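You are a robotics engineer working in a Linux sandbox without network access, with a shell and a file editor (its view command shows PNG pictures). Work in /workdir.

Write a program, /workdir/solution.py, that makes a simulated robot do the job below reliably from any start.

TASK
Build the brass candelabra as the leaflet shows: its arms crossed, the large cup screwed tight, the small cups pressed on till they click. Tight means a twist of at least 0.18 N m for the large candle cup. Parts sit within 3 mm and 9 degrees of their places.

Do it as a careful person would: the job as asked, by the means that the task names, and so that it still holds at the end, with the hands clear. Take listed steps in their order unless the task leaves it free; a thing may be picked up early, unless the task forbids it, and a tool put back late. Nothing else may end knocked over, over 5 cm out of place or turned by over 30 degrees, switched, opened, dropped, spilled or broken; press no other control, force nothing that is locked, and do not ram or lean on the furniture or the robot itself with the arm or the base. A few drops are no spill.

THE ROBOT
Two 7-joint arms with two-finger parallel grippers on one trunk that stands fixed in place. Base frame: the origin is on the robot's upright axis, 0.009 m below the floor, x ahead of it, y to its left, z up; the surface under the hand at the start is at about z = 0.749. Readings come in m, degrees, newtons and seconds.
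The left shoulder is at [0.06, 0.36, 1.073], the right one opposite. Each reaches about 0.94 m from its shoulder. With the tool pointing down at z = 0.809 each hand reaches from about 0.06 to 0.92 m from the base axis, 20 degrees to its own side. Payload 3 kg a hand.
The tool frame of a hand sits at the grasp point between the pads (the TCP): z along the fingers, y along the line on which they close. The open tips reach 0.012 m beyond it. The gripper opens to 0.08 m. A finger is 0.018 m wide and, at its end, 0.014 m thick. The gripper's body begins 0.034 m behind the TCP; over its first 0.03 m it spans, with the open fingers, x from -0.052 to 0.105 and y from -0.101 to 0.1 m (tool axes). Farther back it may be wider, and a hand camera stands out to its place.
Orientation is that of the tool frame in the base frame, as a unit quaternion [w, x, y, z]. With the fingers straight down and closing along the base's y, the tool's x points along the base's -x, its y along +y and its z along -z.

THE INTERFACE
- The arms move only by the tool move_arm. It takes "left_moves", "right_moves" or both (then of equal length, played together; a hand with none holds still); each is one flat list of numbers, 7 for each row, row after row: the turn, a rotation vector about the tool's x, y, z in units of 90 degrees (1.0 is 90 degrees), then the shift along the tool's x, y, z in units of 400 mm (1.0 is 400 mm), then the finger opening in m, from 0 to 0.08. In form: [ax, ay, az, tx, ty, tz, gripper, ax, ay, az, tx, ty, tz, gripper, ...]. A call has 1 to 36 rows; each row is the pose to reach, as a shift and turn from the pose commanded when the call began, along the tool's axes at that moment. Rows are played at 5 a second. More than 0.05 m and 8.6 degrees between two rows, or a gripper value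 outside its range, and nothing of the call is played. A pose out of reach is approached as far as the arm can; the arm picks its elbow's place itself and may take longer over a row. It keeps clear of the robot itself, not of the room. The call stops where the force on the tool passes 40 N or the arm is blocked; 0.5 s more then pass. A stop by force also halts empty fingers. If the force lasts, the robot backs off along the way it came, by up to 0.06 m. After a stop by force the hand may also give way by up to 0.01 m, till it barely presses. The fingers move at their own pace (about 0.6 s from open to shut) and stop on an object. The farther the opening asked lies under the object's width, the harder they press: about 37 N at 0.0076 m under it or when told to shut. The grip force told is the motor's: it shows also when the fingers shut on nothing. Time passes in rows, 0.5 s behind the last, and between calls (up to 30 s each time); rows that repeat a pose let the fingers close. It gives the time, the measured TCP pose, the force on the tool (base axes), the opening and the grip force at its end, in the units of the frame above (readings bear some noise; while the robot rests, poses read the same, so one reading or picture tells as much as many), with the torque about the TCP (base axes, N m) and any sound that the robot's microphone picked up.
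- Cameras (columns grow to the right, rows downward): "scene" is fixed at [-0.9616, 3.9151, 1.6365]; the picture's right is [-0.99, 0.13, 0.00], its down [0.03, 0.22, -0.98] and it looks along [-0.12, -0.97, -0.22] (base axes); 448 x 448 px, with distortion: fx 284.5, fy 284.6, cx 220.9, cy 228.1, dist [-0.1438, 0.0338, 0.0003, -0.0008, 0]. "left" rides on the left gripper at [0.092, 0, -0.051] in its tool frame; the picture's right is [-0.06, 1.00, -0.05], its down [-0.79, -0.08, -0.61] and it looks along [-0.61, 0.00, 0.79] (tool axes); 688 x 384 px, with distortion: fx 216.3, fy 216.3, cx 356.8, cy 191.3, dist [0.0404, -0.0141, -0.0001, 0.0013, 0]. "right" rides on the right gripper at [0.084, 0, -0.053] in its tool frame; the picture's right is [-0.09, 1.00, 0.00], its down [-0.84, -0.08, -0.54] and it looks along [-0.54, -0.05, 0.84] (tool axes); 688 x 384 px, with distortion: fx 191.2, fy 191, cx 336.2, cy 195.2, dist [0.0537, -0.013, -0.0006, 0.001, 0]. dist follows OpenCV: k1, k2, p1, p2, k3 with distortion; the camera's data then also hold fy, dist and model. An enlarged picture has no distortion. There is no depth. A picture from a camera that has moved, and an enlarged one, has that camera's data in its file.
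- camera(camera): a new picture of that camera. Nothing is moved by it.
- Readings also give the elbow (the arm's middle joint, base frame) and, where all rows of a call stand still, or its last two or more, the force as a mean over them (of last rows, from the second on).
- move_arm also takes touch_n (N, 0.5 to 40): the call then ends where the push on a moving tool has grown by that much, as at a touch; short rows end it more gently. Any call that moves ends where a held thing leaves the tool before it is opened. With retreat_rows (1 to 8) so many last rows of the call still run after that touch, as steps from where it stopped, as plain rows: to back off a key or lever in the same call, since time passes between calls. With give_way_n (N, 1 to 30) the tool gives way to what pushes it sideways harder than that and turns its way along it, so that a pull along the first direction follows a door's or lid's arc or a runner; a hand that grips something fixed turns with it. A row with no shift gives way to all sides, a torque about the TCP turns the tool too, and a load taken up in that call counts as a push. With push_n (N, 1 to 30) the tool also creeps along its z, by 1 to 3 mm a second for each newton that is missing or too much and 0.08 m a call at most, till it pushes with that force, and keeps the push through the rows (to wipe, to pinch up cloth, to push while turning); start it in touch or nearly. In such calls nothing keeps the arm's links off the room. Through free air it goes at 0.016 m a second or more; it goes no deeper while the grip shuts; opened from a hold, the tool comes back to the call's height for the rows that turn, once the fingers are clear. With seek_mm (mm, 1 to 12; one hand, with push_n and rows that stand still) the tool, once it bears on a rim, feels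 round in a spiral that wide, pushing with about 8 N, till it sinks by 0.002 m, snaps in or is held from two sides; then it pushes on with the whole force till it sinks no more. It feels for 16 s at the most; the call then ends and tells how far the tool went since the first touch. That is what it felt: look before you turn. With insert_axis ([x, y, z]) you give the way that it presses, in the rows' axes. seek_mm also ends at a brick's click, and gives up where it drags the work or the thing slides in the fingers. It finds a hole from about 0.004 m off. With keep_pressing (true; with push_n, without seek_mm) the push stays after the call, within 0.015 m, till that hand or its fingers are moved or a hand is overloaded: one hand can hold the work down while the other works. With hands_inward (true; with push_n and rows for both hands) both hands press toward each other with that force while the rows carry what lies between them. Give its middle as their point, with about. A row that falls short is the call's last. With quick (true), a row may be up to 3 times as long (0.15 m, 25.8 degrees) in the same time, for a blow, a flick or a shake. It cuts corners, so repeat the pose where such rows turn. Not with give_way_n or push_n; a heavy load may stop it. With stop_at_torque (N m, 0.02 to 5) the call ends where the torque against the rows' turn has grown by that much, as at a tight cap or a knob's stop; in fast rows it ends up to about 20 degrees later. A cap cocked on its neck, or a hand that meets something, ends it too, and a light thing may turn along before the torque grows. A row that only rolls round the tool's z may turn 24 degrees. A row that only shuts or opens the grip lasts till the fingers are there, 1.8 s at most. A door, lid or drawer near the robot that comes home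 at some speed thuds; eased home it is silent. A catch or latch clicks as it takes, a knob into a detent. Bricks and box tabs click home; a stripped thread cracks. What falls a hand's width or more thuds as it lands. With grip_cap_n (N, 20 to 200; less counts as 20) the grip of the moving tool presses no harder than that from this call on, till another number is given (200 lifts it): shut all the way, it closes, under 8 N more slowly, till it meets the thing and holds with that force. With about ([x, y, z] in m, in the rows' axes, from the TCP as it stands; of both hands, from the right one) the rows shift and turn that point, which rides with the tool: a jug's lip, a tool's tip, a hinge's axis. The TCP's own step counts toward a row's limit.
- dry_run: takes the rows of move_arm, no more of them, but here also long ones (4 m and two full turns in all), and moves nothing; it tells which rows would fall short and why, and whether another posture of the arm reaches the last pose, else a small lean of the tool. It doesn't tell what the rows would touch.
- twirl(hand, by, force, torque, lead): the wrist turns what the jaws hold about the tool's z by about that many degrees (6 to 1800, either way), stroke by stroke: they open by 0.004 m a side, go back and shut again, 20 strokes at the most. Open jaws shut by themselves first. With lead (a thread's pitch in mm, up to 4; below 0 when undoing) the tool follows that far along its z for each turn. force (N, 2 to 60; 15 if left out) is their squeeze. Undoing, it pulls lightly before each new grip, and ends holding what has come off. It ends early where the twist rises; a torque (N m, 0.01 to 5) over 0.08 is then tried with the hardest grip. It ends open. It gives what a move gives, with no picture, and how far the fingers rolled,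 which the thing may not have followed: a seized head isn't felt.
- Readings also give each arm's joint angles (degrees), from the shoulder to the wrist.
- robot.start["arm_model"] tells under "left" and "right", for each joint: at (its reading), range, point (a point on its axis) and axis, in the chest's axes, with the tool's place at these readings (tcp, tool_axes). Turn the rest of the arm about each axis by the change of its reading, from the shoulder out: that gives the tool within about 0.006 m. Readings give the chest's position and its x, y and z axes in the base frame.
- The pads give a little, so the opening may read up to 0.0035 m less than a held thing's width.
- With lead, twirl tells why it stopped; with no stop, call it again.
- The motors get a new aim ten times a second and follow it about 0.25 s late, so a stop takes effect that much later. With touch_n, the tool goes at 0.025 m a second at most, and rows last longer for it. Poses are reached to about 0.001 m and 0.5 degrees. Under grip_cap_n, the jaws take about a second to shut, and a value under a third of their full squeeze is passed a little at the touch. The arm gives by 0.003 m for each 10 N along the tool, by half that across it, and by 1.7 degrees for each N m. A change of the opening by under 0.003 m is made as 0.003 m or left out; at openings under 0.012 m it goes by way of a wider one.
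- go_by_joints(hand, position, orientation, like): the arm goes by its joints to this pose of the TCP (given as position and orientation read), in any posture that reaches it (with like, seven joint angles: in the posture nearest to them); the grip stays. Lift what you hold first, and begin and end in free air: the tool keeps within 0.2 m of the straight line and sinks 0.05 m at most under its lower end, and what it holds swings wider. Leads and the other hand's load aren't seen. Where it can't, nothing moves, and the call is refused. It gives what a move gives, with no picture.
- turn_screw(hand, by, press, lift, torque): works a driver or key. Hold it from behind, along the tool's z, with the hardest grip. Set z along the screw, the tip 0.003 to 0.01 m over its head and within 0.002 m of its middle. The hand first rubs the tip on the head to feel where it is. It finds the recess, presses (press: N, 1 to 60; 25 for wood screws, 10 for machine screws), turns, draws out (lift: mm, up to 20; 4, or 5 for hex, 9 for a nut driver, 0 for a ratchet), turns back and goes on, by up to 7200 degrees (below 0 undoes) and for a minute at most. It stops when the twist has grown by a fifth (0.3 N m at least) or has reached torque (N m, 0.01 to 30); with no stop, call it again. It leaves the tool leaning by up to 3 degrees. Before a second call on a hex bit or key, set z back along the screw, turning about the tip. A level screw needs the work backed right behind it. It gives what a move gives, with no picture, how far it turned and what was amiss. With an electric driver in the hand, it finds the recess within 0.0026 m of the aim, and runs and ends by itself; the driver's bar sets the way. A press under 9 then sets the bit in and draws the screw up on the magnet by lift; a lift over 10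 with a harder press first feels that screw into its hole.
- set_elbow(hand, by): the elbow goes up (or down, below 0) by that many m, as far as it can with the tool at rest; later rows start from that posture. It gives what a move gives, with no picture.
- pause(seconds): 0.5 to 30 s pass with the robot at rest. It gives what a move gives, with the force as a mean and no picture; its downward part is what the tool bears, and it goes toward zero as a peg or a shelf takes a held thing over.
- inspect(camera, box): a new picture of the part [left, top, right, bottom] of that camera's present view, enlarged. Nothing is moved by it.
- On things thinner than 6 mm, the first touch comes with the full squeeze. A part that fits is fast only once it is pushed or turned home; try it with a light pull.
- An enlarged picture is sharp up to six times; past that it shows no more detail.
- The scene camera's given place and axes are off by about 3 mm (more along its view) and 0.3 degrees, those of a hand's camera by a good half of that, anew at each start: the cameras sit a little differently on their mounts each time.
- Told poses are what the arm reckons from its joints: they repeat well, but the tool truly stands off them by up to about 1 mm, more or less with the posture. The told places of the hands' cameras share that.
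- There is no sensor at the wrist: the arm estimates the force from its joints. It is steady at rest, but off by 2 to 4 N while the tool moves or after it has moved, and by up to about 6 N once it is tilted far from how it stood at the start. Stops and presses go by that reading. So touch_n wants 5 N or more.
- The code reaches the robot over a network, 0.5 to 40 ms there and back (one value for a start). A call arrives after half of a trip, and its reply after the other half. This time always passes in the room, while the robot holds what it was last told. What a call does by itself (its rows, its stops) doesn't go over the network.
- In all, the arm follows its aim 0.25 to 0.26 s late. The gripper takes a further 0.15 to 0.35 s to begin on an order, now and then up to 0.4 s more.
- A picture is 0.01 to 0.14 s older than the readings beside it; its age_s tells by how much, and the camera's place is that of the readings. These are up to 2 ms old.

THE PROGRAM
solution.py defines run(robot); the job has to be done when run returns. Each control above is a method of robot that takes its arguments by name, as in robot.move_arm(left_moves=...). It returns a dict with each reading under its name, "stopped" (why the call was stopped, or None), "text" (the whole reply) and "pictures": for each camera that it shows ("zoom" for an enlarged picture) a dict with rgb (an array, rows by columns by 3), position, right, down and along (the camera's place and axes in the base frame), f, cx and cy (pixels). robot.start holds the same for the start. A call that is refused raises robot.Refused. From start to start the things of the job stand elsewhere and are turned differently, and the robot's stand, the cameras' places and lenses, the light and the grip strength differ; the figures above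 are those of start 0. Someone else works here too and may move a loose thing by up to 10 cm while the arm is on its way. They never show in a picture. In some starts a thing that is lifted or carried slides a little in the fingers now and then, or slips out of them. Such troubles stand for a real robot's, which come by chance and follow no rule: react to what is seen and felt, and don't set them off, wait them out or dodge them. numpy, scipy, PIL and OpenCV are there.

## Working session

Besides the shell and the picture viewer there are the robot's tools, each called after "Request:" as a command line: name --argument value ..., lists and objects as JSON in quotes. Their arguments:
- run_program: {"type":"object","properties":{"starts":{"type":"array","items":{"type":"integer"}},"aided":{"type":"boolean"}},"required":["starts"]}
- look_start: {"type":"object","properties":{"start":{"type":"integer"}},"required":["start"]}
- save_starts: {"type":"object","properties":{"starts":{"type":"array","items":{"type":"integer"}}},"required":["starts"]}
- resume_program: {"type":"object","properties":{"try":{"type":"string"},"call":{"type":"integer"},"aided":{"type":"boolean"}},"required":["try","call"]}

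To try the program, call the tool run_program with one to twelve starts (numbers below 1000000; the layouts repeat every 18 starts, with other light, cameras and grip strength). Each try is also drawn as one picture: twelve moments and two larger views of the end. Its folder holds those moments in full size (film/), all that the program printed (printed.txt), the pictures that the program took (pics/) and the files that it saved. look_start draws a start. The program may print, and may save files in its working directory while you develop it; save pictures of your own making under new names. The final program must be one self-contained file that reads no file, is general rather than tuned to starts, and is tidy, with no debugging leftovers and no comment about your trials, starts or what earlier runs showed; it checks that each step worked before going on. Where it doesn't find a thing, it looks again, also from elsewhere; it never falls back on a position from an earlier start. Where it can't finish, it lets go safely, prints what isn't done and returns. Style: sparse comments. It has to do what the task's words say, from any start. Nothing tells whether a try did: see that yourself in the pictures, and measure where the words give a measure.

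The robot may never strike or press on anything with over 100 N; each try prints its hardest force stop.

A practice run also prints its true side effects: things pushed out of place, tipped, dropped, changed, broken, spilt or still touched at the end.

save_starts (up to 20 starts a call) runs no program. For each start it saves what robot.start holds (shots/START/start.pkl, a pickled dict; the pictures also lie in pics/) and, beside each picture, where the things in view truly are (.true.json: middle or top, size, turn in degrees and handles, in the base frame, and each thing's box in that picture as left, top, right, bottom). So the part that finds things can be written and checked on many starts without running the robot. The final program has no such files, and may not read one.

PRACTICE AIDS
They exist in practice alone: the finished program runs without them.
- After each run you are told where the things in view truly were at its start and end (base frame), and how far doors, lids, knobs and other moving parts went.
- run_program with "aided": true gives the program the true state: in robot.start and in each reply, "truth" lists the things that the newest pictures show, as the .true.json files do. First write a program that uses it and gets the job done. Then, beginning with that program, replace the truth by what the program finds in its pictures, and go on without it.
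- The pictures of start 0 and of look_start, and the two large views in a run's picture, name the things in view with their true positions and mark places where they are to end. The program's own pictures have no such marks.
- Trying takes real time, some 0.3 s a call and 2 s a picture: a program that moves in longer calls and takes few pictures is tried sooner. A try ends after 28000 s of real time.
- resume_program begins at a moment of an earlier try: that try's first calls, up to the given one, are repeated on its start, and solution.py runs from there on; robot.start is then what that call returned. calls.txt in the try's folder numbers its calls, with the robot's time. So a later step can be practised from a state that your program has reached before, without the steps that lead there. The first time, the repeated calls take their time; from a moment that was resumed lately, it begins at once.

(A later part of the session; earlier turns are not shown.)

Request:
run_program --starts '[4005,4006,4007,4008,4009,4010,4011,4012,4013]'

```text
start 4005: the program ran to its end; ended at 807 s after 542 calls; force stops 0; side effects: none; picture: runs/032_start4005/film.png
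truly, at the start (base frame, m): tall stem piece middle [0.48, 0.023, 0.771], turned 114.0 degrees; long candelabra arm middle [0.552, -0.069, 0.758], turned 93.0 degrees; short stem spool middle [0.633, -0.244, 0.755], turned 13.0 degrees; short candelabra arm middle [0.666, 0.435, 0.758], turned -159.0 degrees; drip pan middle [0.629, 0.296, 0.747], turned -100.0 degrees; large candle cup middle [0.525, 0.235, 0.755], turned 78.0 degrees; small candle cup middle [0.888, 0.15, 0.756], turned 175.0 degrees; small candle cup middle [0.654, 0.231, 0.756], turned -153.0 degrees; small candle cup middle [0.672, -0.184, 0.756], turned 119.0 degrees; candelabra leaflet middle [0.852, -0.141, 0.877], turned -95.0 degrees; candelabra foot middle [0.656, 0.088, 0.846], turned -92.0 degrees
truly, at the end (base frame, m): tall stem piece middle [0.657, 0.087, 0.804], turned 77.0 degrees; copper-banded stem ball middle [0.657, 0.087, 0.847], turned 88.0 degrees; long candelabra arm middle [0.656, 0.087, 0.877], turned 88.0 degrees; short stem spool middle [0.657, 0.088, 0.891], turned 47.0 degrees; large candle cup middle [0.657, 0.087, 0.959], turned 157.0 degrees; small candle cup middle [0.66, 0.185, 0.903], turned 24.0 degrees; small candle cup middle [0.653, -0.01, 0.903], turned 160.0 degrees
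The large cup is tight, at a twist of about 0.48 N m.
The candelabra is built; all of the small cups have clicked.

start 4006: the program ran to its end; ended at 1129 s after 659 calls; force stops 0; side effects: none; picture: runs/032_start4006/film.png
truly, at the start (base frame, m): tall stem piece middle [0.706, 0.478, 0.778], turned 57.0 degrees; copper-banded stem ball middle [0.41, 0.319, 0.759], turned -131.0 degrees; long candelabra arm middle [0.503, -0.127, 0.765], turned -99.0 degrees; short stem spool middle [0.411, -0.177, 0.761], turned 179.0 degrees; short candelabra arm middle [0.564, 0.485, 0.765], turned -46.0 degrees; drip pan middle [0.682, 0.312, 0.754], turned 24.0 degrees; large candle cup middle [0.383, 0.0, 0.762], turned 33.0 degrees; small candle cup middle [0.422, 0.17, 0.759], turned 99.0 degrees; small candle cup middle [0.67, -0.247, 0.759], turned 10.0 degrees; small candle cup middle [0.311, 0.449, 0.759], turned 20.0 degrees; small candle cup middle [0.369, -0.087, 0.759], turned -99.0 degrees; candelabra leaflet middle [0.834, -0.157, 0.88], turned -90.0 degrees; candelabra foot middle [0.577, 0.146, 0.855], turned -123.0 degrees
truly, at the end (base frame, m): tall stem piece middle [0.577, 0.145, 0.812], turned 87.0 degrees; copper-banded stem ball middle [0.578, 0.145, 0.856], turned -158.0 degrees; long candelabra arm middle [0.578, 0.146, 0.887], turned -123.0 degrees; short stem spool middle [0.577, 0.146, 0.902], turned -107.0 degrees; small candle cup middle [0.523, 0.062, 0.914], turned -174.0 degrees
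Trying again, as the stem spool slipped out of the fingers.
The large cup is tight, at a twist of about 0.64 N m.
The candelabra is built; all of the small cups have clicked.

start 4007: the program ran to its end; ended at 832 s after 532 calls; force stops 0; side effects: none; picture: runs/032_start4007/film.png
truly, at the start (base frame, m): tall stem piece middle [0.645, 0.101, 0.765], turned 57.0 degrees; copper-banded stem ball middle [0.431, -0.208, 0.747], turned 170.0 degrees; long candelabra arm middle [0.611, 0.257, 0.753], turned -69.0 degrees; short stem spool middle [0.489, 0.241, 0.749], turned 134.0 degrees; short candelabra arm middle [0.557, -0.26, 0.752], turned 93.0 degrees; drip pan middle [0.451, 0.086, 0.742], turned 48.0 degrees; large candle cup middle [0.4, -0.155, 0.749], turned 177.0 degrees; small candle cup middle [0.582, 0.078, 0.75], turned -41.0 degrees; small candle cup middle [0.749, -0.011, 0.75], turned 40.0 degrees; small candle cup middle [0.611, -0.374, 0.75], turned 4.0 degrees; small candle cup middle [0.625, -0.302, 0.75], turned -44.0 degrees; candelabra foot middle [0.644, -0.029, 0.839], turned -39.0 degrees; candelabra leaflet middle [0.882, -0.385, 0.866], turned -104.0 degrees
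truly, at the end (base frame, m): tall stem piece middle [0.643, -0.03, 0.798], turned -104.0 degrees; copper-banded stem ball middle [0.643, -0.03, 0.84], turned -87.0 degrees; long candelabra arm middle [0.643, -0.03, 0.87], turned -131.0 degrees; short stem spool middle [0.644, -0.03, 0.885], turned 111.0 degrees; short candelabra arm middle [0.644, -0.03, 0.917], turned 140.0 degrees; drip pan middle [0.644, -0.03, 0.925], turned 49.0 degrees; large candle cup middle [0.644, -0.03, 0.952], turned -117.0 degrees; small candle cup middle [0.58, -0.103, 0.896], turned 69.0 degrees; small candle cup middle [0.592, 0.014, 0.943], turned -13.0 degrees; small candle cup middle [0.707, 0.043, 0.896], turned 177.0 degrees; small candle cup middle [0.695, -0.073, 0.943], turned -3.0 degrees
The large cup is tight, at a twist of about 0.52 N m.
The candelabra is built; all of the small cups have clicked.

start 4008: the program ran to its end; ended at 797 s after 522 calls; force stops 0; side effects: none; picture: runs/032_start4008/film.png
truly, at the start (base frame, m): tall stem piece middle [0.547, 0.229, 0.769], turned 69.0 degrees; copper-banded stem ball middle [0.342, 0.316, 0.751], turned -146.0 degrees; long candelabra arm middle [0.41, 0.484, 0.757], turned -177.0 degrees; short stem spool middle [0.44, -0.233, 0.753], turned 101.0 degrees; short candelabra arm middle [0.39, -0.058, 0.757], turned -145.0 degrees; drip pan middle [0.493, 0.308, 0.746], turned 61.0 degrees; large candle cup middle [0.338, 0.016, 0.753], turned -40.0 degrees; small candle cup middle [0.354, 0.371, 0.754], turned -107.0 degrees; small candle cup middle [0.634, 0.381, 0.754], turned 131.0 degrees; small candle cup middle [0.371, -0.137, 0.754], turned 42.0 degrees; small candle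 cup middle [0.55, -0.217, 0.754], turned -67.0 degrees; candelabra foot middle [0.472, 0.098, 0.843], turned -130.0 degrees; candelabra leaflet middle [0.745, -0.129, 0.871], turned -83.0 degrees
truly, at the end (base frame, m): tall stem piece middle [0.471, 0.098, 0.802], turned 44.0 degrees; copper-banded stem ball middle [0.471, 0.098, 0.844], turned -101.0 degrees; long candelabra arm middle [0.472, 0.099, 0.874], turned 49.0 degrees; drip pan middle [0.471, 0.099, 0.929], turned 41.0 degrees; large candle cup middle [0.472, 0.098, 0.956], turned -91.0 degrees; small candle cup middle [0.408, 0.025, 0.901], turned -141.0 degrees; small candle cup middle [0.535, 0.172, 0.901], turned -15.0 degrees
The large cup is tight, at a twist of about 0.52 N m.
The candelabra is built; all of the small cups have clicked.

start 4009: the program ran to its end; ended at 894 s after 568 calls; force stops 0; side effects: none; picture: runs/032_start4009/film.png
truly, at the start (base frame, m): tall stem piece middle [0.769, -0.031, 0.781], turned 37.0 degrees; copper-banded stem ball middle [0.562, -0.282, 0.762], turned 89.0 degrees; long candelabra arm middle [0.507, -0.265, 0.768], turned -113.0 degrees; short stem spool middle [0.485, 0.273, 0.764], turned -65.0 degrees; short candelabra arm middle [0.714, 0.307, 0.768], turned -17.0 degrees; drip pan middle [0.76, 0.092, 0.757], turned -152.0 degrees; large candle cup middle [0.483, -0.036, 0.765], turned 77.0 degrees; small candle cup middle [0.489, 0.026, 0.765], turned 24.0 degrees; small candle cup middle [0.423, -0.156, 0.765], turned 129.0 degrees; small candle cup middle [0.685, 0.13, 0.765], turned 98.0 degrees; small candle cup middle [0.386, -0.295, 0.765], turned -93.0 degrees; candelabra foot middle [0.617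, 0.021, 0.856], turned -61.0 degrees; candelabra leaflet middle [0.838, -0.333, 0.891], turned -100.0 degrees
truly, at the end (base frame, m): tall stem piece middle [0.617, 0.022, 0.814], turned -144.0 degrees; copper-banded stem ball middle [0.616, 0.021, 0.857], turned -145.0 degrees; long candelabra arm middle [0.617, 0.021, 0.887], turned -61.0 degrees; short stem spool middle [0.617, 0.021, 0.902], turned -92.0 degrees; short candelabra arm middle [0.616, 0.021, 0.934], turned -151.0 degrees; drip pan middle [0.616, 0.021, 0.942], turned -139.0 degrees; large candle cup middle [0.617, 0.021, 0.97], turned 10.0 degrees; small candle cup middle [0.557, -0.012, 0.961], turned 122.0 degrees; small candle cup middle [0.664, -0.065, 0.913], turned -125.0 degrees
The large cup is tight, at a twist of about 0.47 N m.
The candelabra is built; all of the small cups have clicked.

start 4010: the program ran to its end; ended at 905 s after 611 calls; force stops 0; side effects: none; picture: runs/032_start4010/film.png
truly, at the start (base frame, m): tall stem piece middle [0.483, 0.348, 0.763], turned 117.0 degrees; copper-banded stem ball middle [0.425, 0.214, 0.744], turned -27.0 degrees; long candelabra arm middle [0.568, 0.348, 0.75], turned -131.0 degrees; short stem spool middle [0.762, 0.349, 0.746], turned 151.0 degrees; short candelabra arm middle [0.456, -0.254, 0.75], turned -33.0 degrees; drip pan middle [0.846, 0.283, 0.739], turned 18.0 degrees; large candle cup middle [0.738, 0.229, 0.747], turned -90.0 degrees; small candle cup middle [0.414, -0.051, 0.748], turned -153.0 degrees; small candle cup middle [0.591, -0.28, 0.748], turned -143.0 degrees; small candle cup middle [0.518, -0.214, 0.748], turned 142.0 degrees; small candle cup middle [0.453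, 0.005, 0.748], turned -122.0 degrees; candelabra foot middle [0.65, 0.075, 0.839], turned -88.0 degrees; candelabra leaflet middle [0.88, -0.127, 0.871], turned -108.0 degrees
truly, at the end (base frame, m): tall stem piece middle [0.66, 0.067, 0.796], turned 21.0 degrees; copper-banded stem ball middle [0.66, 0.067, 0.839], turned -59.0 degrees; long candelabra arm middle [0.66, 0.067, 0.87], turned -107.0 degrees; short stem spool middle [0.66, 0.066, 0.885], turned -82.0 degrees; short candelabra arm middle [0.66, 0.067, 0.917], turned -14.0 degrees; drip pan middle [0.659, 0.066, 0.925], turned 33.0 degrees; small candle cup middle [0.688, 0.161, 0.896], turned -156.0 degrees; small candle cup middle [0.726, 0.05, 0.944], turned -138.0 degrees; small candle cup middle [0.631, -0.027, 0.896], turned -141.0 degrees
Trying again, as the stem spool slipped out of the fingers.
Trying again, as the rod is not where it was.
The large cup is tight, at a twist of about 0.56 N m.
The candelabra is built; all of the small cups have clicked.

start 4011: the program ran to its end; ended at 755 s after 498 calls; force stops 0; side effects: none; picture: runs/032_start4011/film.png
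truly, at the start (base frame, m): tall stem piece middle [0.755, 0.198, 0.762], turned 79.0 degrees; copper-banded stem ball middle [0.623, 0.23, 0.745], turned -23.0 degrees; long candelabra arm middle [0.451, -0.122, 0.75], turned -7.0 degrees; short stem spool middle [0.568, -0.067, 0.747], turned -9.0 degrees; short candelabra arm middle [0.361, 0.082, 0.75], turned -87.0 degrees; drip pan middle [0.738, 0.273, 0.74], turned 116.0 degrees; large candle cup middle [0.56, 0.187, 0.747], turned 162.0 degrees; small candle cup middle [0.603, -0.272, 0.748], turned 137.0 degrees; small candle cup middle [0.385, -0.235, 0.748], turned 59.0 degrees; small candle cup middle [0.517, -0.011, 0.748], turned -21.0 degrees; small candle cup middle [0.44, 0.288, 0.748], turned -42.0 degrees; candelabra leaflet middle [0.779, -0.157, 0.856], turned -95.0 degrees; candelabra foot middle [0.604, 0.086, 0.833], turned -58.0 degrees
truly, at the end (base frame, m): tall stem piece middle [0.604, 0.086, 0.793], turned -71.0 degrees; copper-banded stem ball middle [0.605, 0.086, 0.834], turned -109.0 degrees; long candelabra arm middle [0.605, 0.086, 0.863], turned -54.0 degrees; short stem spool middle [0.604, 0.087, 0.877], turned -6.0 degrees; short candelabra arm middle [0.605, 0.086, 0.908], turned -147.0 degrees; drip pan middle [0.605, 0.086, 0.915], turned 96.0 degrees; large candle cup middle [0.604, 0.086, 0.941], turned -73.0 degrees; small candle cup middle [0.55, 0.161, 0.888], turned 96.0 degrees; small candle cup middle [0.659, 0.011, 0.888], turned 38.0 degrees; small candle cup middle [0.551, 0.052, 0.933], turned -81.0 degrees
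The large cup is tight, at a twist of about 0.45 N m.
The candelabra is built; all of the small cups have clicked.

start 4012: the program ran to its end; ended at 772 s after 491 calls; force stops 0; side effects: none; picture: runs/032_start4012/film.png
truly, at the start (base frame, m): tall stem piece middle [0.668, 0.143, 0.773], turned -124.0 degrees; copper-banded stem ball middle [0.5, -0.054, 0.756], turned 12.0 degrees; long candelabra arm middle [0.471, 0.315, 0.761], turned 134.0 degrees; short stem spool middle [0.448, 0.036, 0.758], turned -38.0 degrees; short candelabra arm middle [0.527, -0.193, 0.761], turned -75.0 degrees; drip pan middle [0.7, 0.277, 0.751], turned 56.0 degrees; large candle cup middle [0.329, -0.237, 0.758], turned 111.0 degrees; small candle cup middle [0.581, 0.277, 0.759], turned -85.0 degrees; small candle cup middle [0.428, 0.163, 0.759], turned -126.0 degrees; small candle cup middle [0.439, -0.072, 0.759], turned -160.0 degrees; small candle cup middle [0.576, -0.035, 0.759], turned -71.0 degrees; candelabra foot middle [0.561, 0.096, 0.841], turned -127.0 degrees; candelabra leaflet middle [0.757, -0.183, 0.883], turned -92.0 degrees
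truly, at the end (base frame, m): tall stem piece middle [0.561, 0.096, 0.803], turned 129.0 degrees; copper-banded stem ball middle [0.561, 0.096, 0.842], turned 45.0 degrees; long candelabra arm middle [0.561, 0.096, 0.87], turned 54.0 degrees; drip pan middle [0.561, 0.096, 0.92], turned -4.0 degrees; large candle cup middle [0.561, 0.096, 0.946], turned -53.0 degrees; small candle cup middle [0.613, 0.168, 0.894], turned -145.0 degrees; small candle cup middle [0.509, 0.024, 0.894], turned -123.0 degrees
The large cup is tight, at a twist of about 0.42 N m.
The candelabra is built; all of the small cups have clicked.

start 4013: the program ran to its end; ended at 178 s after 127 calls; force stops 0; side effects: none; picture: runs/032_start4013/film.png
truly, at the start (base frame, m): tall stem piece middle [0.717, 0.213, 0.77], turned 158.0 degrees; copper-banded stem ball middle [0.43, -0.187, 0.752], turned -94.0 degrees; long candelabra arm middle [0.548, 0.399, 0.758], turned -91.0 degrees; short candelabra arm middle [0.446, -0.057, 0.758], turned 104.0 degrees; drip pan middle [0.357, 0.146, 0.747], turned -134.0 degrees; large candle cup middle [0.391, 0.204, 0.755], turned -106.0 degrees; small candle cup middle [0.648, 0.123, 0.755], turned -79.0 degrees; small candle cup middle [0.326, 0.081, 0.755], turned 140.0 degrees; small candle cup middle [0.376, 0.019, 0.755], turned -147.0 degrees; small candle cup middle [0.48, -0.259, 0.755], turned 54.0 degrees; candelabra leaflet middle [0.771, -0.235, 0.88], turned -102.0 degrees; candelabra foot middle [0.552, 0.102, 0.841], turned -146.0 degrees
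truly, at the end (base frame, m): tall stem piece middle [0.901, 0.061, 0.756], turned 101.0 degrees; copper-banded stem ball middle [0.43, -0.187, 0.752], turned -94.0 degrees; long candelabra arm middle [0.548, 0.399, 0.758], turned -91.0 degrees; short stem spool middle [0.309, -0.171, 0.754], turned -168.0 degrees; short candelabra arm middle [0.446, -0.057, 0.758], turned 104.0 degrees; drip pan middle [0.357, 0.146, 0.747], turned -134.0 degrees; large candle cup middle [0.391, 0.204, 0.755], turned -106.0 degrees; small candle cup middle [0.679, 0.349, 0.755], turned -12.0 degrees; small candle cup middle [0.326, 0.081, 0.755], turned 140.0 degrees; small candle cup middle [0.376, 0.019, 0.755], turned -147.0 degrees; small candle cup middle [0.48, -0.259, 0.755], turned 54.0 degrees
Trying again, as the tall stem piece slipped out of the fingers.
Trying again, as no arm can get at the tall stem piece.
Trying again, as no arm can get at the tall stem piece.
Trying again, as no arm can get at the tall stem piece.
Trying again, as no arm can get at the tall stem piece.
Trying again, as no arm can get at the tall stem piece.
Trying again, as no arm can get at the tall stem piece.
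Trying again, as no arm can get at the tall stem piece.
Trying again, as no arm can get at the tall stem piece.
Trying again, as no arm can get at the tall stem piece.
Trying again, as no arm can get at the tall stem piece.
Trying again, as no arm can get at the tall stem piece.
Trying again, as no arm can get at the tall stem piece.
Stopped, as no arm can get at the tall stem piece. Not done: fit the tall stem piece, fit the stem ball, fit the long arm, fit the stem spool, fit the short arm, fit the drip pan, fit the large cup, fit the small cup, fit the small cup, fit the small cup, fit the small cup.
```

```bash
cd /workdir && wc -l src/*.py && ls runs/032_start4013 runs/032_start4013/pics && cat runs/032_start4013/printed.txt
```

```text
   314 src/a_shapes.py
   305 src/b_vision.py
   301 src/c_arms.py
   208 src/d_bench.py
   381 src/e_plans.py
   155 src/f_scout.py
   420 src/g_work.py
  2084 total
runs/032_start4013:
calls.txt
film
film.png
pics
printed.txt
solution.py

runs/032_start4013/pics:
000_left.json
000_left.png
000_right.json
000_right.png
000_scene.json
000_scene.png
008_left.json
008_left.png
011_left.json
011_left.png
017_right.json
017_right.png
019_right.json
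019_right.png
023_zoom.json
023_zoom.png
024_zoom.json
024_zoom.png
027_zoom.json
027_zoom.png
028_zoom.json
028_zoom.png
033_zoom.json
033_zoom.png
034_zoom.json
034_zoom.png
039_zoom.json
039_zoom.png
040_zoom.json
040_zoom.png
043_zoom.json
043_zoom.png
044_zoom.json
044_zoom.png
048_zoom.json
048_zoom.png
049_zoom.json
049_zoom.png
057_zoom.json
057_zoom.png
058_zoom.json
058_zoom.png
062_zoom.json
062_zoom.png
063_zoom.json
063_zoom.png
067_zoom.json
067_zoom.png
068_zoom.json
068_zoom.png
073_zoom.json
073_zoom.png
074_zoom.json
074_zoom.png
078_zoom.json
078_zoom.png
079_zoom.json
079_zoom.png
083_zoom.json
083_zoom.png
084_zoom.json
084_zoom.png
088_left.json
088_left.png
090_zoom.json
090_zoom.png
091_zoom.json
091_zoom.png
092_zoom.json
092_zoom.png
094_zoom.json
094_zoom.png
095_zoom.json
095_zoom.png
096_zoom.json
096_zoom.png
097_zoom.json
097_zoom.png
098_zoom.json
098_zoom.png
099_zoom.json
099_zoom.png
100_zoom.json
100_zoom.png
101_zoom.json
101_zoom.png
105_left.json
105_left.png
107_zoom.json
107_zoom.png
111_zoom.json
111_zoom.png
119_zoom.json
119_zoom.png
127_left.json
127_left.png
129_zoom.json
129_zoom.png
132_zoom.json
132_zoom.png
144_left.json
144_left.png
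146_zoom.json
146_zoom.png
Trying again, as the tall stem piece slipped out of the fingers.
Trying again, as no arm can get at the tall stem piece.
Trying again, as no arm can get at the tall stem piece.
Trying again, as no arm can get at the tall stem piece.
Trying again, as no arm can get at the tall stem piece.
Trying again, as no arm can get at the tall stem piece.
Trying again, as no arm can get at the tall stem piece.
Trying again, as no arm can get at the tall stem piece.
Trying again, as no arm can get at the tall stem piece.
Trying again, as no arm can get at the tall stem piece.
Trying again, as no arm can get at the tall stem piece.
Trying again, as no arm can get at the tall stem piece.
Trying again, as no arm can get at the tall stem piece.
Stopped, as no arm can get at the tall stem piece. Not done: fit the tall stem piece, fit the stem ball, fit the long arm, fit the stem spool, fit the short arm, fit the drip pan, fit the large cup, fit the small cup, fit the small cup, fit the small cup, fit the small cup.
```

```bash
cd /workdir && cat src/e_plans.py
```

```text
# ---------------------------------------------------------------- choosing grasps and places

PAD = 0.003
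HOVER, LIFT = 0.09, 0.03
YAWS = range(0, 360, 15)
STRETCHED_YAWS = (*range(-36, 37, 3), *range(144, 217, 3))
TILTS = (-50, -45, -35, -30, -20, -10, 0, 10, 20, 30, 45, 52, 60, 70)
# Where the pads hold a part, and its width there.
HOLDS = {TALL: (55, 26), BALL: (14, 36), SPOOL: (21, 26), LONG: (11.5, 24), SHORT: (11.5, 24), PAN: (12, 52),
         LARGE: (29, 30), SMALL: (22, 26)}
UPTURNED_HOLDS = {**HOLDS, TALL: (20, 36), PAN: (-4, 22), LARGE: (23, 30), SMALL: (15, 26)}
RIGHTS_ITSELF = {TALL: 12, BALL: 25, SPOOL: 22, LONG: 20, SHORT: 20, PAN: 92, LARGE: 16, SMALL: 16}


@functools.cache
def lowest_tcp(tilt):
    """The least height of the TCP over the table at this tilt."""
    points = np.concatenate([corners(*box) for box in hand_boxes(WIDE)])
    return 0.002 - (points @ attitude(0, tilt).T)[:, 2].min()


def tilt_costs(shape):
    """A slanted hold lets the rod pass the palm, so that the lowest parts need not fall far."""
    if shape in (TALL, BALL):
        return {45: 0, 30: 0.6, 0: 1.8, 10: 2, -10: 2, 20: 2, -20: 2.1, -30: 2.3}
    if shape is SMALL:
        return {0: 0, 10: 1, -10: 1, 20: 2.5, -20: 2.5, 30: 4}
    return {0: 0, 10: 0.4, -10: 0.4, 20: 0.8, -20: 0.9, 30: 1.3, -30: 1.6, 45: 2}


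def rest_tilt(body):
    """The tilt at which the body comes to rest if it is let go on the table."""
    rests = [0] if body.tilt < RIGHTS_ITSELF[body.shape] else RESTS[body.shape]
    return min(rests, key=lambda rest: abs(rest - body.tilt))


def post_under(seat):
    """The rod or peg that a part at this seat is put on, and the height of its top over the seat."""
    if seat.shape is SMALL:
        return Body(SAUCER, seat.on_axis(-CUP_SEAT), seat.R, seat.scale), PEG - CUP_SEAT
    height = STACK[seat.shape]
    return Body(rod_shape(max(height, 150)), seat.on_axis(-height), seat.R, seat.scale), TIP - height


def release_height(seat, load):
    """How far over its seat (mm) the load has to be let go, before the post's top meets the gripper."""
    top = post_under(seat)[1]
    lengths = np.arange(0, top + 2, 2.0)
    gaps = box_distance(load.world(np.outer(lengths, UP)), hand_boxes(WIDE)[:-4]).min(1)
    return top - lengths[(gaps < 0.008).argmax() - 1] if (gaps < 0.008).any() else 0.0


def stretch(hand, spots):
    """The cost of working at spots that are too near to the hand's shoulder, or too far from it."""
    distance = np.linalg.norm((spots - hand.linkage.shoulder)[..., :2], axis=-1)
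    return 30 * np.clip(np.abs(distance - 0.57) - 0.13, 0, None)


def is_far(hand, part):
    return norm((part.p - hand.linkage.shoulder)[:2]) > 0.83


class Grasp:
    """A hold across a part, from end to end of a lying one, or on the saucer at one end of an arm."""

    def __init__(self, hand, part, yaw, tilt, end=0):
        self.hand, self.part, self.yaw, self.tilt = hand, part, yaw, tilt
        height, width = (HOLDS if part.tilt < 135 else UPTURNED_HOLDS)[part.shape]
        self.point, room = (0, 0, height), 0.014
        if end:
            self.point, width, room = (end * ARMS[part.shape], 8, CUP_SEAT), 40, 0.01
        elif part.lying and yaw % 180 == 0:
            self.point, width, room = (0, 5, part.shape.height / 2), part.shape.height, 0.02
        self.width = width * part.scale
        self.opening = min(WIDE, self.width + room)
        self.depth = PAD + np.array([0.008, 0.008, 0]) * (is_far(hand, part) and not part.lying)

    def pose(self, back=0.0):
        R = attitude(heading(self.part.R[:, 0]) + self.yaw, self.tilt)
        p = self.part.world(self.point) - self.depth * R[:, 2]
        return np.r_[p[:2], max(p[2], self.part.lowest + lowest_tcp(self.tilt))] - back * R[:, 2], R

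    @property
    def load(self):
        return self.part.seen_from(*self.pose())

    def fits(self):
        """Tells if the pads get down to the part, and the gripper goes round it."""
        load = self.load
        return (norm(load.world(self.point) - PAD * UP) < 0.017
                and box_distance(load.world(load.shape.skin), hand_boxes(self.opening)).min() > 0.001)


def grasp_families(hand, part, tilt):
    """Lists of grasps; those of one list hold the part alike."""
    if part.lying and part.shape in ARMS:
        families = [[Grasp(hand, part, yaw, tilt, end)] for yaw in (90, 270) for end in (1, -1)]
    elif part.lying:
        families = [[Grasp(hand, part, yaw, tilt)] for yaw in (90, 270, 0, 180)]
    elif part.shape in ARMS:
        families = [[Grasp(hand, part, yaw, tilt) for yaw in (0, 180)]]
    else:
        outward = heading(part.p - hand.linkage.shoulder) - heading(part.R[:, 0])
        yaws = STRETCHED_YAWS if is_far(hand, part) else YAWS
        families = [[Grasp(hand, part, outward + yaw, tilt) for yaw in yaws]]
    return [family for family in families if family[0].fits()]


def cheapest(options):
    return min(options, key=lambda option: option[0], default=(np.inf, None))


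def chosen(option, what):
    if not np.isfinite(option[0]):
        raise NoWay(f"no arm can {what}")
    return option[1]


class Planner:
    """Its choices are pairs of a cost and what was chosen; an infinite cost means that there is no way."""

    def __init__(self, bench, hands):
        self.bench, self.hands, self.poor_spots = bench, hands, []

    def among(self, hand, bodies):
        return self.bench.obstacles(bodies, [other for other in self.hands if other is not hand])

    def obstacles(self, hand, without=None, built=None):
        bodies = self.bench.loose + (built or self.bench.built())
        return self.among(hand, [body for body in bodies if body is not without])

    @staticmethod
    def rate(hand, poses, obstacles, opening, ways_out=()):
        """The cost of each pose, together with those that lie (up, back) from it."""
        costs = np.zeros(len(poses))
        failed = [sum(norm(p - q) < 0.13 and np.trace(R.T @ Q) > 2.9 for q, Q in hand.failures) for p, R in poses]
        for up, back in ((0, 0), *ways_out):
            left = np.flatnonzero(np.isfinite(costs))
            if len(left):
                joints, strain = hand.linkage.inverse([(p + up * UP - back * R[:, 2], R)
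                                                       for p, R in (poses[i] for i in left)])
                gaps = np.zeros(len(left))
                gaps[strain < np.inf] = hand.clearance(joints[strain < np.inf], obstacles, opening)
                tight = np.where(gaps > 0, 2 * np.clip(1 - gaps / 0.02, 0, 1) ** 2, np.inf)
                costs[left] = np.maximum(costs[left], strain + tight)
        return costs + 0.5 * np.array(failed)

    def rate_grasps(self, grasps, obstacles):
        if not grasps:
            return np.zeros(0)
        return self.rate(grasps[0].hand, [grasp.pose() for grasp in grasps], obstacles, grasps[0].opening,
                         ((0, HOVER), (0, HOVER / 2), (LIFT, 0)))

    def best_grasp(self, family, built=None):
        return cheapest(zip(self.rate_grasps(family, self.obstacles(family[0].hand, family[0].part, built)), family))

    def hardship(self, part, built=None):
        """The cost of the best grasp on the part, or 1 if there is an easy one."""
        best = np.inf
        for tilt, hand in itertools.product(tilt_costs(part.shape) if part.tilt < 10 else TILTS, self.hands):
            for family in grasp_families(hand, part, tilt) if best > 1 else ():
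                best = min(best, self.best_grasp(family, built)[0])
        return max(best, 1)

    def in_the_way(self, part):
        """A thing that blocks the way to the part, and points along the lane that the arm needs."""
        bench, options = self.bench, []
        others = [[body] for body in bench.loose if body is not part] + [bench.built()]
        efforts = np.r_[np.full(len(others) - 1, 2), 12]
        for hand in self.hands:
            grasps = [grasp for tilt in TILTS for family in grasp_families(hand, part, tilt) for grasp in family]
            costs = self.rate_grasps(grasps, self.among(hand, []))
            grasps, costs = list(itertools.compress(grasps, costs < np.inf)), costs[costs < np.inf]
            blocks = np.isinf([self.rate_grasps(grasps, self.among(hand, bodies)) for bodies in others])
            for cost, grasp, blocked in zip(costs, grasps, blocks.T):
                if blocked.any():
                    options.append((cost + efforts[blocked].sum(), (grasp, others[blocked.argmax()][0])))
        grasp, blocker = chosen(cheapest(options), f"get at the {part.shape.name}")
        linkage = grasp.hand.linkage
        points, axes = linkage.forward(linkage.inverse([grasp.pose(), grasp.pose(HOVER)])[0])[:2]
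        lane = np.r_[linkage.balls(points, axes, grasp.hand.side)[0].reshape(-1, 3), [part.centre]]
        return blocker, lane[lane[:, 2] < bench.z + 0.1 + blocker.shape.height * blocker.scale]

    def best_mounting(self, hand, tilt, seat, built=None):
        """The tool's axes for putting a part, held at this tilt, on its seat."""
        grasp = Grasp(hand, self.bench.resting(seat.shape, seat.p), 0, tilt)
        load, (_, top) = grasp.load, post_under(seat)
        height = release_height(seat, load)
        frames = [attitude(heading(seat.R[:, 0]) + yaw, tilt) for yaw in ((0, 180) if seat.shape in ARMS else YAWS)]
        others = [body for body in built or self.bench.built()
                  if body.shape is not FOOT and norm(body.p - seat.p) > 1e-6]
        obstacles = self.obstacles(hand, built=others + [self.bench.foot.with_shape(DISC)])
        costs = self.rate(hand, [(seat.on_axis(height) - R @ load.p, R) for R in frames], obstacles, grasp.opening,
                          (((top - height + 15) * seat.scale, 0), (0, 0.06)))
        return cheapest(zip(costs, frames))

    def mountings(self, seat, built=None):
        for (tilt, extra), hand in itertools.product(tilt_costs(seat.shape).items(), self.hands):
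            cost, R = self.best_mounting(hand, tilt, seat, built)
            yield extra + cost, (hand, tilt, R)

    def direct(self, parts, seat):
        """A grasp on one of the parts and the tool's axes at the seat."""
        best = np.inf, None
        for tilt, extra in tilt_costs(seat.shape).items():
            for hand in self.hands if extra < best[0] else ():
                cost, R = self.best_mounting(hand, tilt, seat)
                for part in parts:
                    if part.tilt < 10 and extra + cost < best[0]:
                        more, grasp = cheapest(map(self.best_grasp, grasp_families(hand, part, tilt)))
                        best = cheapest([best, (extra + cost + more, (grasp, R))])
        return best

    def free_spots(self, hand, part, takers, lane=()):
        """A few roomy places for the part, off the lane, that this hand and one of the takers reach well."""
        bench, spots = self.bench, self.bench.cells()[::4, ::4].reshape(-1, 3)
        size = part.shape.radius * part.scale

        def crowding(point, wish):
            return np.clip(wish - np.linalg.norm((spots - point)[:, :2], axis=1), 0, None)

        obstacles = self.among(hand, bench.loose) if part is bench.foot else self.obstacles(hand, part)
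        room = obstacles.tree.query(spots + 0.015 * UP)[0] - size
        if part is bench.foot:
            aloft = spots + 0.18 * UP
            room = np.minimum(room, np.minimum(obstacles.tree.query(aloft)[0], obstacles.room(aloft)) - 0.135)
        costs = (stretch(hand, spots) + np.min([stretch(taker, spots) for taker in takers], 0)
                 + 15 * np.clip(0.1 - room, 0, None)
                 + 25 * crowding(bench.foot.p, 0.21 + size) * (part is not bench.foot) - crowding(part.p, 2) + 2
                 + 60 * np.max([crowding(point, 0.15) for point in lane], 0, initial=0)
                 + 20 * sum(crowding(point, 0.1) for point in self.poor_spots)
                 + 20 * np.clip(0.08 + size - bench.inset(spots), 0, None))
        slack = (part.shape in ARMS) * (size - 0.04)
        costs[(room + slack < 0.025) | (bench.inset(spots) + slack < 0.04 + size)] = np.inf
        for _ in range(5):
            cost, spot = costs.min(), spots[costs.argmin()]
            costs[np.linalg.norm(spots - spot, axis=1) < 0.12] = np.inf
            yield cost, spot

    def best_setting(self, hand, load, spots, obstacles):
        """A pose that sets the load on one of the spots, as nearly upright as can be."""
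        def drawback(pose):
            """A part needs room round it and, if it is yet to be stood up, lies best across the arm's reach."""
            part = load.carried(*pose)
            points = part.world(shape.skin[::3])
            room = min(obstacles.distance(points).min(), self.bench.inset(points).min() - 0.015)
            askew = abs(wrap(heading(part.R[:, 2]) - heading(hand.linkage.shoulder - part.p) + 90, 180))
            awkward = askew / 25 + 20 * max(0, 0.12 - obstacles.distance(part.on_axis(150) + 0.12 * UP))
            return 25 * max(0, 0.06 - room) + (rest_tilt(part) > 0) * awkward if room > 0.012 else np.inf

        shape, best, choices = load.shape, (np.inf, None), []
        for tilt in TILTS:
            body = load.carried(np.zeros(3), attitude(0, tilt))
            rest = rest_tilt(body)
            fall, off = max(0, lowest_tcp(tilt) + body.lowest), abs(body.tilt - rest) / RIGHTS_ITSELF[shape]
            if fall < 0.009 and off < 1:
                cost = 7 * round(rest / 90) + 1.5 * off ** 2 + 200 * fall + abs(tilt) / 200
                choices.append((cost, tilt, fall - body.lowest))
        for (extra, tilt, height), (more, spot) in itertools.product(sorted(choices), spots):
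            if extra + more < best[0]:
                frames = [attitude(yaw, tilt) for yaw in YAWS]
                poses = [(spot - R @ load.centre * [1, 1, 0] + height * UP, R) for R in frames]
                costs = self.rate(hand, poses, obstacles, 0.06, ((0.04, 0), (0, 0.06))) + list(map(drawback, poses))
                best = cheapest([best, *zip(costs + extra + more, poses)])
        return best

    def indirect(self, parts, takers, lane=()):
        """A grasp on one of the parts, and spots for it where one of the takers gets at it."""
        best = np.inf, None
        for part, hand in itertools.product(parts, self.hands):
            spots, obstacles = list(self.free_spots(hand, part, takers, lane)), self.obstacles(hand, part)
            for tilt in sorted(TILTS, key=abs, reverse=part.tilt > 10):
                for family in grasp_families(hand, part, tilt) if spots[0][0] + 0.2 < best[0] else ():
                    cost, grasp = self.best_grasp(family)
                    if cost + spots[0][0] < best[0]:
                        cost += self.best_setting(hand, grasp.load, spots, obstacles)[0]
                        best = cheapest([best, (cost, (grasp, spots))])
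        return best

    def dragging(self, part):
        """A hand, its pose for a pinch anywhere on the part, and a shift that slides the part into the open."""
        def drawback(shift):
            way = points + np.multiply.outer((0.3, 0.6, 1), shift)[:, None]
            jostled = np.mean((others.distance(way) < 0.008) | (bench.inset(way) < 0.03))
            end = way[-1].mean(0)
            return 30 * (jostled + max(0, 0.15 - others.tree.query(end + 0.07 * UP)[0])) + stretch(hand, end)

        bench, points, options = self.bench, part.world(part.shape.skin), []
        saucers = [part.world((end * ARMS[part.shape], 0, 26)) for end in (1, -1)] if part.shape in ARMS else []
        for hand, hold in itertools.product(self.hands, [*saucers, part.centre]):
            others = self.obstacles(hand, part)
            everything = Obstacles(np.r_[others.points, points], bench.z, others.wall)
            shifts = sorted([*ring(0.06, 0.002, 12), *ring(0.11, 0.002, 12)], key=drawback)[:4]
            top = points[np.linalg.norm((points - hold)[:, :2], axis=1) < 0.02, 2].max()
            for rise, tilt in itertools.product((0, 0.008, 0.016), (0, -20, 20, -30, 35, 50, 60)):
                place = np.r_[hold[:2], max(hold[2], bench.z + lowest_tcp(tilt)) + rise]
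                if place[2] > top + 0.005:
                    continue
                frames = np.array([attitude(heading(hold - hand.linkage.shoulder) + yaw, tilt) for yaw in YAWS])
                costs = self.rate(hand, [(place, R) for R in frames], everything, WIDE, ((0, HOVER), (0, HOVER / 2)))
                best = costs.argsort()[:min(4, np.isfinite(costs).sum())]
                for shift in shifts if len(best) else ():
                    more = np.max([self.rate(hand, [(place + share * shift, R) for R in frames[best]], others, 0.05)
                                   for share in (0.3, 0.6, 1)], 0)
                    options += [(cost + drawback(shift) + 150 * rise + abs(tilt) / 40, (hand, place, R, shift))
                                for cost, R in zip(costs[best] + more, frames[best])]
        return cheapest(options)

    def foot_move(self, lane):
        """A hand, its axes and the spot to which it can carry the foot."""
        bench, options = self.bench, []
        (hold, width), frames = bench.handle(), [attitude(yaw) for yaw in YAWS]
        cups = [body for body in bench.built() if body.shape is SMALL]
        for hand, other in (self.hands, self.hands[::-1]):
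            obstacles = self.among(hand, bench.loose)
            gripping = self.rate(hand, [(hold, R) for R in frames], self.among(hand, cups), width + 0.02)
            for extra, spot in self.free_spots(hand, bench.foot, [other], lane):
                costs = sum(self.rate(hand, [(p, R) for R in frames], obstacles, width, [(self.rise_to(spot), 0)])
                            for p in np.linspace(hold, hold + spot - bench.foot.p, 4))
                options += [(extra + cost, (hand, R, spot)) for cost, R in zip(gripping + costs, frames)]
        return cheapest(options)

    def rise_to(self, spot):
        """How high the foot has to be lifted on its way to the spot."""
        bench = self.bench
        way = cKDTree(np.linspace(bench.foot.p, spot, 20)[2:, :2])
        skins = [part.world(part.shape.skin) for part in bench.loose]
        tops = [skin[:, 2].max() for skin in skins if way.query(skin[:, :2])[0].min() < 66 * bench.scale]
        return max(tops, default=bench.z) - bench.z + 0.016

    def turning(self, seat):
        """A hand and its axes for screwing the large cup, with the wrist in the middle of its range."""
        options = []
        for hand in self.hands:
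            R = attitude(heading(seat.p - hand.linkage.shoulder) + hand.side * hand.linkage.limits[:, 6].mean())
            poses = [(seat.on_axis(35), turn_z(yaw) @ R) for yaw in (0, -35, 35, -70, 70)]
            options.append((self.rate(hand, poses, self.obstacles(hand), 0.06, [(0.04, 0)]).max(), (hand, R)))
        return cheapest(options)

    def takers(self, seat):
        options = list(self.mountings(seat))
        return {hand for cost, (hand, _, _) in options if cost <= cheapest(options)[0] + 1}

    def seats(self):
        """Where the parts belong, in the foot's frame and the leaflet's order; the long arm points the handier way."""
        bench, layouts = self.bench, []
        for yaw in (0, 90):
            stack = {shape: Body(shape, height * bench.scale * UP, turn_z(yaw + 90 * (shape is SHORT)), bench.scale)
                     for shape, height in STACK.items()}
            cups = [Body(SMALL, stack[arm].world((end * ARMS[arm], 0, CUP_SEAT)), stack[arm].R, bench.scale)
                    for arm in (SHORT, LONG) for end in (1, -1)]
            built, cost = [bench.on_foot(seat) for seat in stack.values()], 0
            for seat in map(bench.on_foot, cups):
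                cost += min(8, cheapest(self.mountings(seat, built))[0])
            layouts.append((cost, [*stack.values(), *cups]))
        return cheapest(layouts)[1]

    def viewpoint(self, hand, point, distance, yaw=None, tilt=0):
        """A pose from which the hand sees the point, near the yaw and tilt that are wished."""
        angles = list(itertools.product(YAWS, (-25, -12, 0, 15, 30)))
        poses = [(point - distance * R[:, 2], R) for R in itertools.starmap(attitude, angles)]
        wishes = [abs(t - tilt) / 15 + (0 if yaw is None else abs(wrap(y - yaw)) / 25) for y, t in angles]
        return cheapest(zip(self.rate(hand, poses, self.obstacles(hand), WIDE) + wishes, poses))

    def sightings(self, hand, post, R):
        """Two places near the post from which the camera sees it past the load."""
        tip, obstacles, options = post.on_axis(post.shape.height), self.obstacles(hand), []
        shifts = np.concatenate([ring(radius, gap, 10) for radius in (0.025, 0.045, 0.085) for gap in (0.016, 0.035)])
        places = tip + shifts - R @ hand.load.p
        joints, strain = hand.linkage.inverse([(p, R) for p in places])
        usable = (strain < np.inf) & (hand.clearance(joints, obstacles, hand.opening, hand.load) > 0.004)
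        for p, shift in zip(places[usable], shifts[usable]):
            camera = hand.lens.carried(p, R)
            hidden = grow(camera.outline(hand.load.carried(p, R), camera.fingers((p, R), hand.opening)), 3)
            pixels = camera.project(post.world(post.shape.skin))
            seen = camera.shows(pixels, 8) & (sample(hidden, pixels) == 0)
            options.append((5 * norm(shift) - 2 * seen.mean(), p, unit(camera.p - tip)))
        pairs = itertools.combinations(options, 2)
        return cheapest((a[0] + b[0] - 4 * min(norm(a[2] - b[2]), 0.5), (a[1], b[1])) for a, b in pairs)
```

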